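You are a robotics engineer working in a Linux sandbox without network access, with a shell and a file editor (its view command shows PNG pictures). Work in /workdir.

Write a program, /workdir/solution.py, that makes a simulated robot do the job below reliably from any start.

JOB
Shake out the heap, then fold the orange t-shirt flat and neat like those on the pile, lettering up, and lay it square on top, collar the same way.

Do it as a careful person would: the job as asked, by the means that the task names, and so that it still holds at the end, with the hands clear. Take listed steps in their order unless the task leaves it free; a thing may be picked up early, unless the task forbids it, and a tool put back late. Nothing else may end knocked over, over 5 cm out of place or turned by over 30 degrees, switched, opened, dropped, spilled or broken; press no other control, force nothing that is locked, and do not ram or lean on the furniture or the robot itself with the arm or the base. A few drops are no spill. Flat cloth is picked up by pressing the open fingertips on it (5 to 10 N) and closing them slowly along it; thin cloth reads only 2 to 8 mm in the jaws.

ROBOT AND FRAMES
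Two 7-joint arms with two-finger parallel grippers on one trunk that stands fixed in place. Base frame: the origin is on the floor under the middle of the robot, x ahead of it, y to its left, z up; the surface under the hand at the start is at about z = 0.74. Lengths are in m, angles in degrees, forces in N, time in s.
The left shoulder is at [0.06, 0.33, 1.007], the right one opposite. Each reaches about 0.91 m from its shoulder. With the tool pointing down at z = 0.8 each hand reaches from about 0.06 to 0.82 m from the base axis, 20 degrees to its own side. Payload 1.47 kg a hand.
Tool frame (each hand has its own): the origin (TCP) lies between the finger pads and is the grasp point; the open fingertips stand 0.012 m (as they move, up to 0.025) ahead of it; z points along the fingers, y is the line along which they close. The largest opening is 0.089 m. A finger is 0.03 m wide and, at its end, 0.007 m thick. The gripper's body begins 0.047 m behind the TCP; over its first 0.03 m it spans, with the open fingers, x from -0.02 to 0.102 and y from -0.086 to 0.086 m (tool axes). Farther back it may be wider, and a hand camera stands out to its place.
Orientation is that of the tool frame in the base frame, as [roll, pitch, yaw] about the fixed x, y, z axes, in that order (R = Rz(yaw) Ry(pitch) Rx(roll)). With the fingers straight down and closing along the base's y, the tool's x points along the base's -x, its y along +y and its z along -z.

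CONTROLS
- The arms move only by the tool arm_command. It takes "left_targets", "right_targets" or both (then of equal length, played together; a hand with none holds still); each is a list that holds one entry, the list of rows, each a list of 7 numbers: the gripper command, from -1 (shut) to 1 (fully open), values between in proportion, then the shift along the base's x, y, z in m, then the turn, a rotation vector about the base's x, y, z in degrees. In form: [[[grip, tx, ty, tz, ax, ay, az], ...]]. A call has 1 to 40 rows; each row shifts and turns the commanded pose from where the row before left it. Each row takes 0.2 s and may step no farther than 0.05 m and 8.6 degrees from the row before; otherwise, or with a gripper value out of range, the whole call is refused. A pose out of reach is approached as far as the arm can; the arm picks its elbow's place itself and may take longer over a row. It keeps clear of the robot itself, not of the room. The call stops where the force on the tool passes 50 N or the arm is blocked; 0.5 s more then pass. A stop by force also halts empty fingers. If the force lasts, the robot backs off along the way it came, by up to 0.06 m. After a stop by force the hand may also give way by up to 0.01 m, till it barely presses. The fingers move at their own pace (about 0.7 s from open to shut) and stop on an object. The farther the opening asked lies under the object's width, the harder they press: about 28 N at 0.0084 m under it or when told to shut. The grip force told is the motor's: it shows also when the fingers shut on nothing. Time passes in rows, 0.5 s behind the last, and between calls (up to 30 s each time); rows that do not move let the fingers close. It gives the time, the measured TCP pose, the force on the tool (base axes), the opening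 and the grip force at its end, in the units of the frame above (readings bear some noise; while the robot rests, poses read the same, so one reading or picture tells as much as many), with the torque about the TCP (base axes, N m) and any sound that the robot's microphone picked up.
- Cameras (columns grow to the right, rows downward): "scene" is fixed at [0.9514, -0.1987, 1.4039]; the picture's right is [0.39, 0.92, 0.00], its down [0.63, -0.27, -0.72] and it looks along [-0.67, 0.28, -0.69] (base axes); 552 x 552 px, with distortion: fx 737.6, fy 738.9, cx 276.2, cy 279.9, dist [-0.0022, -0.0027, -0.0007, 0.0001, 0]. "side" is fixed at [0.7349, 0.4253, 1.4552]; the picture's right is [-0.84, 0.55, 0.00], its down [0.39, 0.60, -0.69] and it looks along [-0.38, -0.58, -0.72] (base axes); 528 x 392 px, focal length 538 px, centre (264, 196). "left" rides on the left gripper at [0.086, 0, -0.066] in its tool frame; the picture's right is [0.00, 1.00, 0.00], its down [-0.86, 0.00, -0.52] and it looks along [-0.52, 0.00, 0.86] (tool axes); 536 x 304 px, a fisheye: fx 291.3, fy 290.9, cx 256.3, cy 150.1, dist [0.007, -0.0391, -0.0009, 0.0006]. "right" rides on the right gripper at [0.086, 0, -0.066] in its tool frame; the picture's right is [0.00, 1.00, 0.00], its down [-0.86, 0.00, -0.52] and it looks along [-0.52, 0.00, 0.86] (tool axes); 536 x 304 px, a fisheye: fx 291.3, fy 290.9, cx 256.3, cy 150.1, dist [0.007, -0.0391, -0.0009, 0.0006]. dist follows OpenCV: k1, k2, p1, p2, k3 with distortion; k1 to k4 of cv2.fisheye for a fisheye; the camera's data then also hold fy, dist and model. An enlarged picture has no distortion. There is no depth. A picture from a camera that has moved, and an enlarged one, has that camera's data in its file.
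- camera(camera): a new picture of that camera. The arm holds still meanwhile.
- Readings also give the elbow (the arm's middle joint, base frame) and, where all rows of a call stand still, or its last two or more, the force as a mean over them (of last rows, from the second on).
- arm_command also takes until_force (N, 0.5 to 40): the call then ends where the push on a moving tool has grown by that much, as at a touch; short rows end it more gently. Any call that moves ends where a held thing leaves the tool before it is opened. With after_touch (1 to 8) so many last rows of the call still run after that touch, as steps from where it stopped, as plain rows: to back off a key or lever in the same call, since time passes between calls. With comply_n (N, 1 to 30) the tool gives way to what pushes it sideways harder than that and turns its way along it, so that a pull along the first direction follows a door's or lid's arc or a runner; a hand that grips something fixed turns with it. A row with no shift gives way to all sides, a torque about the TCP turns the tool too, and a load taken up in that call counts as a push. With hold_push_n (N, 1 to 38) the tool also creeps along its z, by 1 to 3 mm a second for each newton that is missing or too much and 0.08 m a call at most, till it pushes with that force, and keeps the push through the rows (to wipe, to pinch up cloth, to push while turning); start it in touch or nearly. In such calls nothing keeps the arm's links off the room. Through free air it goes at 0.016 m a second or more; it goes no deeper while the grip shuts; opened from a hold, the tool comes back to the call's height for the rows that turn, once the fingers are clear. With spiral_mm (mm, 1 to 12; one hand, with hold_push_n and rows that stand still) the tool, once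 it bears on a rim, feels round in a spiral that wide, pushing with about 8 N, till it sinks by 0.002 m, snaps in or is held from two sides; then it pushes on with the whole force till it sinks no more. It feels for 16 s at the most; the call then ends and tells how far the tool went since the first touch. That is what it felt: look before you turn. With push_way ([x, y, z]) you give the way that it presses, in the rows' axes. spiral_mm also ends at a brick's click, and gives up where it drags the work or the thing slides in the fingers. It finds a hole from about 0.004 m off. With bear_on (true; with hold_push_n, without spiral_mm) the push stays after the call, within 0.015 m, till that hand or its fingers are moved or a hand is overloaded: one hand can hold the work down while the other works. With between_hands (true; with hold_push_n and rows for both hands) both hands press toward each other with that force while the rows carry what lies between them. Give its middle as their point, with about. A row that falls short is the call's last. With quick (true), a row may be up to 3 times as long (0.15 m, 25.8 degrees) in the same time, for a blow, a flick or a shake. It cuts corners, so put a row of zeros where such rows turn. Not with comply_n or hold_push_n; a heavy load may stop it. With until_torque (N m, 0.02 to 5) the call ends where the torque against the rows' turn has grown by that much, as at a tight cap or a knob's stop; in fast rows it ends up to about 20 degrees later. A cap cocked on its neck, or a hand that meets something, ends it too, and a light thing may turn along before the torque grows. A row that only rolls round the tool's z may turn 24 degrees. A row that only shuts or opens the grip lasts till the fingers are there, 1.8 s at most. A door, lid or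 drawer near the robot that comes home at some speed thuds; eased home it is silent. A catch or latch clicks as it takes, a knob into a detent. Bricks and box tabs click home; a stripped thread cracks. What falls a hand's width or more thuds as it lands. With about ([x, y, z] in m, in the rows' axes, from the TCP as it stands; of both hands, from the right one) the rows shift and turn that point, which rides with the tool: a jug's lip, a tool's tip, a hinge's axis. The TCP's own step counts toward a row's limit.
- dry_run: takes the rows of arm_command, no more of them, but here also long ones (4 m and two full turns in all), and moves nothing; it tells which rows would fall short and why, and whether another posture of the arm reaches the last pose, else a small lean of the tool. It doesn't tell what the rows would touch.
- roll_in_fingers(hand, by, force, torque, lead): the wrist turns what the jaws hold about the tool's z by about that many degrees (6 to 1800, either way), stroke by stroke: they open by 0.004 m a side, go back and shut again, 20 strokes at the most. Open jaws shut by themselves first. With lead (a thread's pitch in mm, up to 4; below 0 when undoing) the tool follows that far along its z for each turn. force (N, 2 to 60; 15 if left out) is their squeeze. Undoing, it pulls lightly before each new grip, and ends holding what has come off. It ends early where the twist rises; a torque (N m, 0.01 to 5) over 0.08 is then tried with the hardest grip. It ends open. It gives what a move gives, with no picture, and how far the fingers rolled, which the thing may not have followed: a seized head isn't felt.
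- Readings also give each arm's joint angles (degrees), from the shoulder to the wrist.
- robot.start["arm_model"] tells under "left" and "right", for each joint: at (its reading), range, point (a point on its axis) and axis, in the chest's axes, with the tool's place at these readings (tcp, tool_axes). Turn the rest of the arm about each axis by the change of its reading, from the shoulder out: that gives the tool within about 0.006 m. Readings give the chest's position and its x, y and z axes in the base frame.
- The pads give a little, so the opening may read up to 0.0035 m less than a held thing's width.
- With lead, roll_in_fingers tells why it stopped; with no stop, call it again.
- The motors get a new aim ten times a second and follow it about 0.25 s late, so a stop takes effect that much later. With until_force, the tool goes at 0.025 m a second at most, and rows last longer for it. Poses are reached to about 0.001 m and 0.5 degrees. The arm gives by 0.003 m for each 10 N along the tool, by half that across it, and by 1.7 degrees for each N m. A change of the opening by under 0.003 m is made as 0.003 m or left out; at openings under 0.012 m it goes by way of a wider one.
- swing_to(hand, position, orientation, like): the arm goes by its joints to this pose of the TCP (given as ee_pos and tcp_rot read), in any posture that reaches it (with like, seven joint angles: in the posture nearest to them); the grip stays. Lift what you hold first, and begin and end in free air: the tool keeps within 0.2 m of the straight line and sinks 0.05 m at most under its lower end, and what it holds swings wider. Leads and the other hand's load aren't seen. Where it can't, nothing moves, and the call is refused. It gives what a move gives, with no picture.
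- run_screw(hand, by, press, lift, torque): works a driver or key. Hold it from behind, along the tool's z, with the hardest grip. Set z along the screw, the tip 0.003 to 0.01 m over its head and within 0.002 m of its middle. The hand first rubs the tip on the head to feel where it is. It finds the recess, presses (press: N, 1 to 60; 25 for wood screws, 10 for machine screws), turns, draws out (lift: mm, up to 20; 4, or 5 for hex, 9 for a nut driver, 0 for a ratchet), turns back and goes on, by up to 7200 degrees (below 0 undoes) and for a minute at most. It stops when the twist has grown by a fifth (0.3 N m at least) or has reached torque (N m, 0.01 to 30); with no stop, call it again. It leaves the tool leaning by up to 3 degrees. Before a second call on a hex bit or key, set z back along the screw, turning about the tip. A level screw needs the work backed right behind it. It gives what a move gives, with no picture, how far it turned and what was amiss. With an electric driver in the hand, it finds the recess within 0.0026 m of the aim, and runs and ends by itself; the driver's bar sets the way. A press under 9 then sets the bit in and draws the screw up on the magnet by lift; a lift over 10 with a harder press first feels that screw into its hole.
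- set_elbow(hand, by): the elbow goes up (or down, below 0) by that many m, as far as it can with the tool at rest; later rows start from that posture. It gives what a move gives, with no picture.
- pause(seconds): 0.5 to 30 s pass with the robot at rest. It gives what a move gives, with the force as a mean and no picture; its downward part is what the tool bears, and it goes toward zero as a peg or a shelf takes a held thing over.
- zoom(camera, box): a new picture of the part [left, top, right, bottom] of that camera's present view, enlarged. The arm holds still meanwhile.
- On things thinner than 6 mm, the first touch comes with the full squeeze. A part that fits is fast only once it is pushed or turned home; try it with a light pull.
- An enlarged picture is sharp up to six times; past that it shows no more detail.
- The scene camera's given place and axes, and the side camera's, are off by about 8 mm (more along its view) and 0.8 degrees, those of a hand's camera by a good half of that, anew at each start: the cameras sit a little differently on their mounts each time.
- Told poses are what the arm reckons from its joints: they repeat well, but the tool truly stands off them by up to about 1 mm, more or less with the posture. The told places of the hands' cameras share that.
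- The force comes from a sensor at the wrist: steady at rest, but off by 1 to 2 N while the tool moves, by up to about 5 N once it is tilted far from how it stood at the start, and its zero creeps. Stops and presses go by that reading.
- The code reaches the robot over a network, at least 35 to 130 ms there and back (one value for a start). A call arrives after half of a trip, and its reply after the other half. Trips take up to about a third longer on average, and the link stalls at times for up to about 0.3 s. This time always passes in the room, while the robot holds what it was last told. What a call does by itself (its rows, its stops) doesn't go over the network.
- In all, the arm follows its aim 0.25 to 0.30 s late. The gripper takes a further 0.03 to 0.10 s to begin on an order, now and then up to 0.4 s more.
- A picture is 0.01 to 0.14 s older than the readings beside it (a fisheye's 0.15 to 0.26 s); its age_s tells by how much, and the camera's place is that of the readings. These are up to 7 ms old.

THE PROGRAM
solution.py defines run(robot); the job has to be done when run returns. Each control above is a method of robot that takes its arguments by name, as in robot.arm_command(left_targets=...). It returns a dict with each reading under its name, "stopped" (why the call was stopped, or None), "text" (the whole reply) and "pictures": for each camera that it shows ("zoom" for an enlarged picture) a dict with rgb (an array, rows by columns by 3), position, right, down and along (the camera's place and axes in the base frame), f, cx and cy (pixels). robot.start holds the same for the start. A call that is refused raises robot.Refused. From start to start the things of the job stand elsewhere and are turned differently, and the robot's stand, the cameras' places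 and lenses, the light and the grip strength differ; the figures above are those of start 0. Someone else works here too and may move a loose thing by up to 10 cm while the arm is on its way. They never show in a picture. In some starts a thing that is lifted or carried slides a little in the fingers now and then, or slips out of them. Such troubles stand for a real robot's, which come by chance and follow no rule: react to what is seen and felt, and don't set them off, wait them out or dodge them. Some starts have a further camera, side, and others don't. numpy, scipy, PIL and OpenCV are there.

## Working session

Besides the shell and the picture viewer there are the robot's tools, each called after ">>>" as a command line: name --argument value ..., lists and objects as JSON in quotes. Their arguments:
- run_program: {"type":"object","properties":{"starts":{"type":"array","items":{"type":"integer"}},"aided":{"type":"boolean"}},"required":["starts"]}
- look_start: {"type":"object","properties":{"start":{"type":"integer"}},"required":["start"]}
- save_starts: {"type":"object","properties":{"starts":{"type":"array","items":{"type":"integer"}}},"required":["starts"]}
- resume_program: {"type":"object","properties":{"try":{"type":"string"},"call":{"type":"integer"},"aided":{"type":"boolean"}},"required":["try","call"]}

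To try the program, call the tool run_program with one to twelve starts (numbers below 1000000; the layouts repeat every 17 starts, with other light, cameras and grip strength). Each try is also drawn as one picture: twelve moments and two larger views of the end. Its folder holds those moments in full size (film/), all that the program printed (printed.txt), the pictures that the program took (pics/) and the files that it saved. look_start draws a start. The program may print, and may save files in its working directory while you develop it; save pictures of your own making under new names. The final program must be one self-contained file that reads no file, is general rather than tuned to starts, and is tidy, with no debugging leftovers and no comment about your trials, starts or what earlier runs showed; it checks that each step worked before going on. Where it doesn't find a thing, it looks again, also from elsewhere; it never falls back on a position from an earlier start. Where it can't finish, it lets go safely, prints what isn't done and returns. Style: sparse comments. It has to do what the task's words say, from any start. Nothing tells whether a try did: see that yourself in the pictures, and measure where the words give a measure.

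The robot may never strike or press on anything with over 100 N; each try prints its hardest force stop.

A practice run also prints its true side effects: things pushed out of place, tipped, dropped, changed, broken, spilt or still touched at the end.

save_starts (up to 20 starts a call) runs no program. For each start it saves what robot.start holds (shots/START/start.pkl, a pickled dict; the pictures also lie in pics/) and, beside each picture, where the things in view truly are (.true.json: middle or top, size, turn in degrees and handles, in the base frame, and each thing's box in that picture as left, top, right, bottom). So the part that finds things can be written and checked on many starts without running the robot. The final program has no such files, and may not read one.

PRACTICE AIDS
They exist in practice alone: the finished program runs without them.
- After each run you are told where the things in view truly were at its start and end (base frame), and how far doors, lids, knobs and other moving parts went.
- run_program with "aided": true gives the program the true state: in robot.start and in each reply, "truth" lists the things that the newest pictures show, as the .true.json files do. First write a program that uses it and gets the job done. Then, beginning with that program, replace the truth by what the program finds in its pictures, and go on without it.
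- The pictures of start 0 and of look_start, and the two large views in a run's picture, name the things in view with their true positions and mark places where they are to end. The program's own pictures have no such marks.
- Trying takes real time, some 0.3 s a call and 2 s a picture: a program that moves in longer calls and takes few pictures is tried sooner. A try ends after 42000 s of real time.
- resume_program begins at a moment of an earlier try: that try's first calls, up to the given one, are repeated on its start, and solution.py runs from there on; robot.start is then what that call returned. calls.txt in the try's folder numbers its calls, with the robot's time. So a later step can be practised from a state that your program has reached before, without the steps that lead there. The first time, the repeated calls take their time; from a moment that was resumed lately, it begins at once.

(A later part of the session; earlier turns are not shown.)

View /workdir/v/t.png

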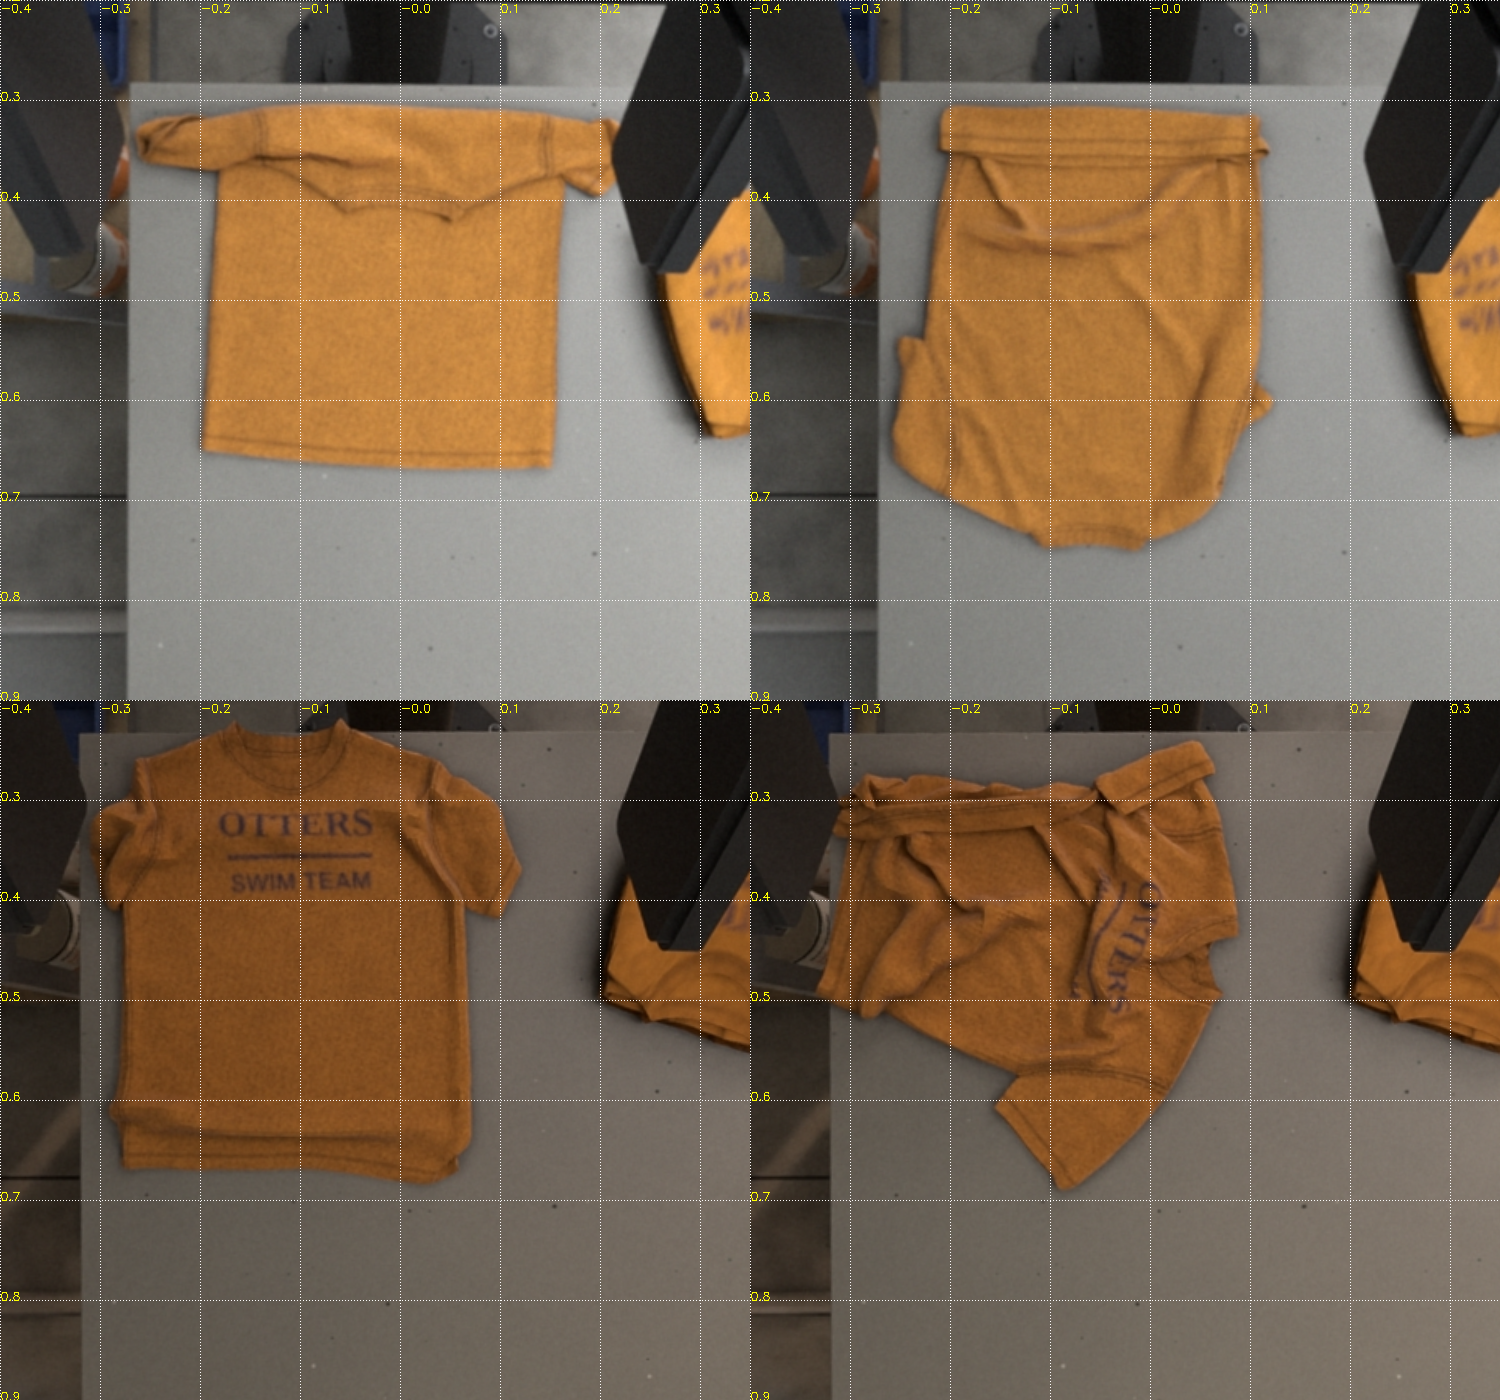

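```bash
cd /workdir; grep -v "^cam" runs/004_start16/printed.txt | cut -c1-170 | awk '/t=9[0-9]\./,/t=103/' | head -40; echo; grep -v "^cam" runs/004_start0/printed.txt | cut -c1-190 | grep -B9 -A14 "meet the other arm; short by 0.039" | head -50; echo;  grep -v "^cam" runs/004_start3/printed.txt | cut -c1-190 | grep -B14 -A6 "t=30.4"
```

```text
[02:25:19 t=90.4 rows=6 {'hold_push_n': 7}] stop=None
    l p=[0.6556, -0.0017, 0.7677] err=0.002 w=0.0088 f=[0.0, -0.6, 7.1] q=[16, 58, 23, 65, -22, 60, 69]
    r p=[0.3508, -0.1711, 0.7703] err=0.000 w=0.0036 f=[-0.7, 0.5, 7.9] q=[124, 38, -87, 152, 62, 44, -44]
      housing y -0.222 foreseen -0.302
PINCH {'left': 0.0088, 'right': 0.0036}
[02:26:47 t=93.1 rows=8 {'quick': True}] stop=None
    l p=[0.679, 0.1279, 1.295] err=0.005 w=0.0041 f=[-0.1, -0.3, -0.1] q=[7, 16, 16, 58, -6, 68, 111]
    r p=[0.6786, -0.2166, 1.2985] err=0.002 w=0.0036 f=[0.1, 0.3, -0.4] q=[49, 26, -66, 53, 33, 80, -93]
      housing y -0.357 foreseen -0.400
[02:28:30 t=96.2 rows=3 {'until_force': 3.0}] stop=stopped in row 2 (right hand): the force on the tool changed by as much as was asked; the commanded pose now lies on th
    l p=[0.6794, 0.1783, 1.2975] err=0.049 w=0.0041 f=[-0.2, -2.8, -0.4] q=[4, 18, 14, 53, -6, 75, 106]
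    r p=[0.6794, -0.2656, 1.2982] err=0.051 w=0.0032 f=[-0.2, 2.6, -0.3] q=[42, 26, -64, 50, 33, 84, -97]
      housing y -0.369 foreseen -0.375
    ! stopped in row 2 (right hand): the force on the tool changed by as much as was asked; the commanded pose now lies on the row's line, as far along as the tool got
STRETCH 0.3437207478771517 0.3 -> 0.44389999999999996 2.7
[02:29:32 t=98.1 rows=5 {'quick': True}] stop=None
    l p=[0.6757, 0.1716, 1.3086] err=0.010 w=0.0041 f=[-1.8, -1.5, 1.2] q=[6, 16, 12, 55, -5, 72, 107]
    r p=[0.6786, -0.2614, 1.304] err=0.004 w=0.0032 f=[-1.0, 1.2, 0.5] q=[47, 24, -66, 56, 31, 79, -97]
      housing y -0.369 foreseen -0.368
TUCK -0.712 -> -0.344 [ 49.  28. -75.  54.  39.  83. -99.] z 1.304
[02:30:01 t=99.1 rows=0 swing] stop=None
    l p=[0.6801, 0.1714, 1.2996] err=0.001 w=0.0041 f=[-0.3, -2.0, -0.4] q=[6, 16, 12, 56, -5, 72, 107]
    r p=[0.6782, -0.2608, 1.3036] err=0.004 w=0.0032 f=[-0.2, 1.2, -0.4] q=[48, 26, -71, 54, 36, 82, -98]
      housing y -0.357 foreseen -0.344
[02:31:23 t=102.4 rows=12 {'quick': True}] stop=stopped in row 10 (right hand): the arm was blocked (forearm on something outside); the commanded pose is now the measured
    l p=[0.5221, 0.1704, 1.0375] err=0.324 w=0.0036 f=[0.3, -0.9, 0.3] q=[8, 2, 12, 104, 0, 74, 110]
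    r p=[0.4827, -0.2381, 0.9941] err=0.267 w=0.0032 f=[-1.4, 2.0, -2.0] q=[82, -17, -63, 119, -18, 71, -66]
      housing y -0.505 foreseen -0.344
    ! the right forearm leant on something, up to 208 N
    ! stopped in row 10 (right hand): the arm was blocked (forearm on something outside); the commanded pose is now the measured one
TUCK -0.664 -> -0.583 [ 11.  -8.   1. 121.   0.  67. -78.] z 0.994
[02:31:43 t=103.4 rows=0 swing] stop=stopped (right hand): the arm was blocked (forearm on something outside); the commanded pose is now the measured one

[01:55:15 t=31.6 rows=6 {'quick': True}] stop=None
    l p=[0.419, 0.2411, 1.1686] err=0.005 w=0.0077 f=[0.4, 0.0, -0.8] q=[40, -20, -20, 102, -6, 96, -4]
    r p=[0.5607, -0.1603, 1.17] err=0.001 w=0.0888 f=[-0.3, 0.2, 0.1] q=[82, 39, -107, 83, 56, 100, 110]
      housing y -0.250 foreseen -0.362
tip [0.436 0.208] [ 0.87323007 -0.48730817]
[01:56:27 t=33.3 rows=6 {'quick': True}] stop=None
    l p=[0.4186, 0.241, 1.1683] err=0.005 w=0.0077 f=[0.1, 0.4, -0.8] q=[40, -20, -20, 102, -7, 96, -4]
    r p=[0.4302, 0.188, 0.8768] err=0.113 w=0.0445 f=[0.5, -0.5, 0.3] q=[97, 64, -77, 77, 62, 83, 61]
      housing y -0.102 foreseen -0.226
    ! right hand out of reach, approached as far as the arm can: row 4 (row 4: the arm would meet the other arm; short by 0.039 m and 7.0 degrees)
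[01:57:00 t=34.2 rows=6 {'hold_push_n': 7}] stop=None
    l p=[0.4187, 0.2406, 1.1684] err=0.005 w=0.0077 f=[0.2, 0.2, -0.7] q=[40, -20, -20, 102, -7, 96, -4]
    r p=[0.4295, 0.1888, 0.8755] err=0.002 w=0.0445 f=[0.2, 0.1, -0.2] q=[97, 65, -77, 76, 63, 84, 57]
      housing y -0.100 foreseen -0.226
    ! right hand out of reach, approached as far as the arm can: row 1 (row 1: the arm would meet the robot's body; short by 0.0 m and 3.0 degrees)
[01:57:43 t=35.5 rows=1 {'hold_push_n': 7}] stop=None
    l p=[0.4186, 0.2407, 1.1684] err=0.005 w=0.0077 f=[0.2, 0.0, -0.6] q=[40, -20, -20, 102, -7, 96, -4]
    r p=[0.4296, 0.1888, 0.8759] err=0.000 w=0.0000 f=[0.1, 0.0, -0.2] q=[97, 65, -77, 76, 63, 84, 56]
      housing y -0.100 foreseen -0.226
    ! right hand out of reach, approached as far as the arm can: row 1 (row 1: the arm would meet the robot's body; short by 0.0 m and 2.0 degrees)
PINCH {'right': 0.0}
[01:58:14 t=36.3 rows=7 {'quick': True}] stop=None
    l p=[0.4189, 0.2402, 1.2279] err=0.263 w=0.0077 f=[-0.2, 0.2, -1.0] q=[40, -14, -20, 86, -5, 107, -6]
    r p=[0.4296, 0.1884, 0.8853] err=0.603 w=0.0000 f=[0.0, 0.2, 0.0] q=[96, 64, -77, 75, 62, 85, 56]

[01:45:08 t=19.0 rows=7 {'quick': True}] stop=None
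    l p=[0.5502, 0.2391, 1.1695] err=0.001 w=0.0889 f=[0.2, 0.0, 0.2] q=[18, -2, -15, 90, 14, 83, 121]
    r p=[0.5194, -0.2404, 1.1031] err=0.001 w=0.0076 f=[0.1, 0.0, -0.8] q=[102, 14, -100, 96, 13, 87, -25]
      housing y -0.378 foreseen -0.403
tip [ 0.498 -0.14 ] [0.09036664 0.99590857]
[01:47:40 t=22.2 rows=8 {'quick': True}] stop=None
    l p=[0.4962, -0.1589, 0.7693] err=0.001 w=0.0456 f=[0.0, 0.1, 0.3] q=[43, 50, 7, 76, -7, 54, 46]
    r p=[0.5196, -0.2396, 1.1026] err=0.001 w=0.0076 f=[0.3, 0.3, -0.9] q=[102, 14, -100, 96, 14, 87, -25]
      housing y -0.376 foreseen -0.403
[01:53:24 t=29.2 rows=6 {'hold_push_n': 7}] stop=None
    l p=[0.4974, -0.162, 0.7672] err=0.004 w=0.0034 f=[-0.8, -0.7, 7.1] q=[44, 51, 7, 76, -7, 54, 46]
    r p=[0.5194, -0.2395, 1.1026] err=0.001 w=0.0076 f=[0.5, 0.4, -1.2] q=[102, 14, -100, 96, 14, 87, -25]
      housing y -0.377 foreseen -0.403
PINCH {'left': 0.0034}
[01:54:19 t=30.4 rows=15 {'quick': True}] stop=stopped in row 3 (left hand): the arm was blocked (arm near the other arm); the commanded pose is now the measured one
    l p=[0.4983, -0.1587, 0.8293] err=0.622 w=0.0034 f=[-0.7, -0.2, 2.2] q=[43, 45, 7, 75, -6, 60, 46]
    r p=[0.5199, -0.2391, 1.1081] err=0.108 w=0.0901 f=[-2.0, -0.6, 6.4] q=[102, 14, -101, 95, 14, 87, -25]
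      housing y -0.376 foreseen -0.403
    ! left hand out of reach, approached as far as the arm can: row 2 (row 2: the arm would meet the other arm; short by 0.02 m and 0.0 degrees)
    ! the left wrist leant on something, up to 6 N
    ! stopped in row 3 (left hand): the arm was blocked (arm near the other arm); the commanded pose is now the measured one
```

```bash
cd /workdir; ls; ls dev runs shots | head -120; cat dev/base.py
```

```text
dev
pics
runs
shots
solution.py
start0
v
dev:
base.py
brief.sh
e1.py
e2.py
e3.py
e4.py
fake4.py
kin.py
mock.py
sheet.py
vis.py

runs:
002_start0
003_start0
003_start13
003_start6
004_start0
004_start1
004_start13
004_start16
004_start2
004_start3
004_start4
004_start5
004_start6
004_start7
004_start8
004_start9

shots:
0
1
10
11
12
13
14
15
16
2
3
4
5
6
7
8
9
import time
import numpy as np
import cv2
from scipy import ndimage
from scipy.spatial.transform import Rotation as Rot

HANDS = ("left", "right")
SIDE = {"left": 1.0, "right": -1.0}
OTHER = {"left": "right", "right": "left"}
DOWN = np.diag([1.0, -1.0, -1.0])
OPEN, SHUT = 0.089, 0.0
ELBOW_Y = -0.44
REACH = 0.63
MODEL = {'left': {'at': [74.94, -34.13, -44.58, 126.02, -23.54, 80.58, -140.09], 'range': [[-175.0, 175.0], [-116.0, 118.0], [-175.0, 175.0], [-3.0, 181.0], [-175.0, 175.0], [-95.0, 178.0], [-175.0, 175.0]], 'point': [[0.06, 0.33, 0.0], [0.06, 0.33, 0.0], [0.0173, 0.4888, 0.2425], [0.0609, 0.4684, 0.2635], [0.3492, 0.2684, 0.2776], [0.3492, 0.2684, 0.2776], [0.4076, 0.2198, 0.1806]], 'axis': [[0.0, 0.0, -1.0], [0.9657, 0.2598, 0.0], [0.1458, -0.5418, -0.8277], [0.5369, 0.7461, -0.3938], [-0.7578, 0.6317, 0.1635], [0.6403, 0.7681, 0.0002], [-0.0003, 0.0, 1.0]], 'slides': [False, False, False, False, False, False, False], 'tcp': [0.4076, 0.2198, 0.0308], 'tool_axes': [[-1.0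, -0.0016, -0.0003], [-0.0016, 1.0, 0.0], [0.0003, 0.0, -1.0]]}, 'right': {'at': [83.34, -16.4, -50.27, 116.4, -12.99, 74.62, -142.27], 'range': [[-175.0, 175.0], [-116.0, 118.0], [-175.0, 175.0], [-3.0, 181.0], [-175.0, 175.0], [-95.0, 178.0], [-175.0, 175.0]], 'point': [[0.06, -0.33, 0.0], [0.06, -0.33, 0.0], [0.0504, -0.4122, 0.2811], [0.0942, -0.3849, 0.2906], [0.3819, -0.1843, 0.2727], [0.3819, -0.1843, 0.2727], [0.442, -0.1377, 0.1757]], 'axis': [[0.0, 0.0, 1.0], [-0.9933, 0.1159, 0.0], [-0.0327, -0.2805, 0.9593], [-0.5493, 0.8069, 0.2172], [0.7625, 0.5903, -0.2648], [-0.6121, 0.7908, 0.0004], [0.0, 0.0005, -1.0]], 'slides': [False, False, False, False, False, False, False], 'tcp': [0.442, -0.1376, 0.0259], 'tool_axes': [[-1.0, -0.0002, 0.0], [-0.0002, 1.0, 0.0005], [0.0, 0.0005, -1.0]]}}


def unit(v):
    v = np.asarray(v, float)
    return v / max(np.linalg.norm(v), 1e-9)


def heading(degrees):
    return np.array([np.cos(np.radians(degrees)), np.sin(np.radians(degrees))])


def bearing(v):
    return float(np.degrees(np.arctan2(v[1], v[0])))


def wrap(degrees, period=360.0):
    return (degrees + period / 2) % period - period / 2


def pose(p, yaw=0.0, tilt=0.0, toward=None, width=np.nan):
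    """x, y, z, lean along x and y, the camera's side, opening."""
    return np.r_[p, tilt * heading(yaw if toward is None else toward), yaw, width]


def rotation(s):
    return (Rot.from_rotvec([s[4], -s[3], 0], degrees=True) * Rot.from_euler("z", s[5], degrees=True)).as_matrix() @ DOWN


class Chain:
    """One arm's kinematics, to foresee its reach and where its elbow goes."""

    def __init__(self, model, chest):
        self.zero, self.limits = np.radians(model["at"]), np.radians(model["range"])
        self.points, self.tcp = np.array(model["point"]) + chest, np.array(model["tcp"]) + chest
        self.axes, self.frame = np.array([unit(v) for v in model["axis"]]), np.array(model["tool_axes"]).T
        self.shoulder = self.points[0]

    def forward(self, q):
        r, t, points, axes = np.eye(3), np.zeros(3), [], []
        for point, axis, turn in zip(self.points, self.axes, Rot.from_rotvec(self.axes * (q - self.zero)[:, None]).as_matrix()):
            points.append(r @ point + t)
            axes.append(r @ axis)
            r, t = r @ turn, t + r @ (point - turn @ point)
        tcp, points, axes = r @ self.tcp + t, np.array(points), np.array(axes)
        return tcp, r @ self.frame, np.vstack([np.cross(axes, tcp - points).T, 0.3 * axes.T]), points[3] - 0.12 * axes[3]

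    def solve(self, q, s):
        goal = rotation(s)
        for _ in range(30):
            tcp, frame, jacobian, housing = self.forward(q)
            miss = np.r_[s[:3] - tcp, 0.3 * cv2.Rodrigues(goal @ frame.T)[0].ravel()]
            if np.linalg.norm(miss) < 5e-4:
                break
            step = jacobian.T @ np.linalg.solve(jacobian @ jacobian.T + 1e-4 * np.eye(6), miss)
            q = np.clip(q + step * min(1, 0.1 / abs(step).max()), *self.limits.T)
        return q, np.linalg.norm(miss), housing

    def outmost(self, q, path):
        """The least y of the elbow's housing along a path; an upright upper arm, which may swing anywhere, counts as out."""
        least = np.inf
        for s in np.linspace(path[:-1], path[1:], 3, axis=1)[:, 1:].reshape(-1, 7):
            q, _, housing = self.solve(q, s)
            least = min(least, housing[1], ELBOW_Y + 0.4 * (q[1] - 0.15))
        return least

    def tucked(self, q, s):
        """The same pose with the elbow a little further to the left."""
        idle = np.linalg.svd(self.forward(q)[2])[2][-1]
        return max((self.solve(q + sign * 0.25 * idle, s) for sign in (1, -1)), key=lambda r: r[2][1])[0]

    def stretch(self, s):
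        """How far the wrist is from the shoulder."""
        z = rotation(s)[:, 2]
        c = s[:3] - 0.247 * z - self.shoulder
        return np.hypot(c @ z, np.linalg.norm(np.cross(c, z)) - 0.076)

    def leaned(self, s):
        """The pose, leaning outward as far as its reach needs."""
        s, out = s.copy(), unit(s[:2] - self.shoulder[:2])
        while self.stretch(s) > REACH and s[3:5] @ out < 88:
            s[3:5] += 2 * out
        return s


class Arms:
    def __init__(self, robot):
        self.robot = robot
        self.chain = {h: Chain(MODEL[h], np.array(robot.start["chest position"])) for h in HANDS}
        self.last = robot.start
        self.at = {}
        for h in HANDS:
            r = self.rot(h)
            lean = np.degrees(np.arccos(np.clip(-r[2, 2], -1, 1))) * unit(r[:2, 2])
            flat = Rot.from_rotvec([lean[1], -lean[0], 0], degrees=True).as_matrix() @ r
            joints = self.last[h + "_joint angles"]
            guess = -SIDE[h] * 35 + (joints[6] if h == "left" else -joints[6])
            yaw = guess + wrap(bearing(flat[:2, 0]) - guess)
            self.at[h] = np.r_[self.pos(h), lean, yaw, self.width(h) if self.width(h) > 0.02 else SHUT]

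    def pos(self, h):
        return np.array(self.last[h + "_ee_pos"], float)

    def rot(self, h):
        return Rot.from_euler("xyz", self.last[h + "_tcp_rot"], degrees=True).as_matrix()

    def width(self, h):
        return self.last[h + "_width"]

    def force(self, h):
        return np.array(self.last[h + "_wrist_force"], float)

    def joints(self, h):
        return np.radians(self.last[h + "_joint angles"])

    def here(self, h, by=(0, 0, 0), width=np.nan):
        return np.r_[self.pos(h) + by, self.at[h][3:6], width]

    def plan(self, legs, hands, quick):
        """Each leg maps hands to poses; step is its row length, rows its least number of rows."""
        longest, sharpest = (0.14, 24.0) if quick else (0.047, 8.0)
        at = {h: np.r_[self.pos(h), self.at[h][3:]] for h in hands}
        paths = {h: [self.chain[h].leaned(at[h])] for h in hands}
        for leg in legs:
            goal = {h: np.where(np.isnan(leg.get(h, at[h])), at[h], leg.get(h, at[h])) for h in hands}
            n = int(np.ceil(max(leg.get("rows", 1), *(np.linalg.norm((goal[h] - at[h])[:3]) / leg.get("step", longest) for h in hands))))
            while True:
                part = {h: [self.chain[h].leaned(at[h] + (goal[h] - at[h]) * k / n) for k in range(1, n + 1)] for h in hands}
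                turns = [Rot.from_matrix([rotation(s) for s in [paths[h][-1]] + part[h]]) for h in hands]
                if max((r[1:] * r[:-1].inv()).magnitude().max() for r in turns) <= np.radians(sharpest):
                    break
                n += 1
            for h in hands:
                paths[h] += part[h] if leg.get("ramp") else [np.r_[s[:6], goal[h][6]] for s in part[h]]
            at = goal
        return {h: paths[h][1:] for h in hands}, at

    def move(self, *legs, **options):
        hands = [h for h in HANDS if any(h in leg for leg in legs)]
        paths, goal = self.plan(legs, hands, options.get("quick"))
        if "right" in hands and "hold_push_n" not in options:
            self.clear_rack(paths["right"])
        rows = {h: [] for h in hands}
        sharpest = 25.5 if options.get("quick") else 8.5
        for h in hands:
            p, r = self.pos(h), self.rot(h)
            for s in paths[h]:
                shift, turn = s[:3] - p, Rot.from_matrix(rotation(s) @ r.T).as_rotvec(degrees=True)
                turn *= min(1.0, sharpest / max(np.linalg.norm(turn), 1e-9))
                rows[h].append([float(v) for v in np.r_[np.clip(2 * s[6] / OPEN - 1, -1, 1), shift, turn]])
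                p, r = s[:3], Rot.from_rotvec(turn, degrees=True).as_matrix() @ r
            self.at[h] = goal[h]
        for k in range(0, len(rows[hands[0]]), 40):
            self.last = self.robot.arm_command(**{h + "_targets": [rows[h][k:k + 40]] for h in hands}, **options)
            self.log(len(rows[hands[0]]), options)
            if self.last["stopped"]:
                break
        return self.last

    def clear_rack(self, path):
        """The rack stands close to the right elbow, so lean that inward before a path that would bring it out."""
        chain, q = self.chain["right"], self.joints("right")
        here = chain.leaned(self.here("right"))
        path = [here] + path
        first = self.foreseen = chain.outmost(q, path)
        if first > ELBOW_Y:
            return
        best = first, q
        for _ in range(10):
            q = chain.tucked(q, here)
            best = max(best, (chain.outmost(q, path), q), key=lambda b: b[0])
            if best[0] > ELBOW_Y + 0.09:
                break
        print("TUCK", round(first, 3), "->", round(best[0], 3), np.degrees(best[1]).round(), "z", here[2].round(3))
        self.foreseen = best[0]
        if best[0] > first:
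            self.swing("right", here, best[1])

    def swing(self, h, s, q):
        self.last = self.robot.swing_to(hand=h, position=s[:3].tolist(), like=np.degrees(q).tolist(),
                                        orientation=Rot.from_matrix(rotation(s)).as_euler("xyz", degrees=True).tolist())
        self.log(0, "swing")

    def log(self, n, options):
        r = self.last
        print("[%s t=%.1f rows=%d %s] stop=%s" % (time.strftime("%H:%M:%S"), r["clock"], n, options, r["stopped"]))
        for h in HANDS:
            print("    %s p=%s err=%.3f w=%.4f f=%s q=%s" % (h[0], r[h + "_ee_pos"], np.linalg.norm(self.pos(h) - self.at[h][:3]), r[h + "_width"], r[h + "_wrist_force"], [round(v) for v in r[h + "_joint angles"]]))
        print("      housing y %.3f foreseen %.3f" % (self.chain["right"].forward(self.joints("right"))[3][1], getattr(self, "foreseen", 0)))
        for line in r["text"].splitlines():
            if not line.startswith(("left_", "right_", "clock", "chest", "left joints", "right joints", "hardest", "stops so")):
                print("    !", line)
        print(end="", flush=True)


def project(pic, pts):
    d = np.asarray(pts, float) - pic["position"]
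    x, y, z = d @ pic["right"], d @ pic["down"], d @ pic["along"]
    if pic.get("model") == "fisheye":
        k = pic["dist"]
        r = np.hypot(x, y) + 1e-12
        t = np.arctan2(r, z)
        s = t * (1 + k[0] * t ** 2 + k[1] * t ** 4 + k[2] * t ** 6 + k[3] * t ** 8) / r
        behind = t > 1.2
    else:
        behind = z < 1e-3
        s = 1 / np.maximum(z, 1e-3)
    uv = np.stack([pic["f"] * x * s + pic["cx"], pic.get("fy", pic["f"]) * y * s + pic["cy"]], -1)
    return np.where(behind[..., None], -1e4, uv)


def ray(pic, uv):
    uv = np.asarray(uv, float)
    x, y = (uv[..., 0] - pic["cx"]) / pic["f"], (uv[..., 1] - pic["cy"]) / pic.get("fy", pic["f"])
    z = np.ones_like(x)
    if pic.get("model") == "fisheye":
        k = pic["dist"]
        t = r = np.hypot(x, y) + 1e-12
        for _ in range(8):
            t = r / (1 + k[0] * t ** 2 + k[1] * t ** 4 + k[2] * t ** 6 + k[3] * t ** 8)
        x, y, z = x * np.sin(t) / r, y * np.sin(t) / r, np.cos(t)
    d = x[..., None] * pic["right"] + y[..., None] * pic["down"] + z[..., None] * pic["along"]
    return d / np.linalg.norm(d, axis=-1, keepdims=True)


ORIGIN, CELL, SHAPE = np.array([0.15, -0.45]), 0.002, (475, 575)
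GRID = ORIGIN + CELL * np.stack(np.indices(SHAPE), -1)


def from_above(pic, z):
    uv = project(pic, np.dstack([GRID, np.full(SHAPE, z)])).astype(np.float32)
    return cv2.remap(pic["rgb"], uv[..., 0], uv[..., 1], cv2.INTER_LINEAR)


def orangeness(rgb):
    f = cv2.GaussianBlur(rgb.astype(np.float32), (0, 0), 0.8) + 6
    return np.log(f[..., 0] / f[..., 2])
```

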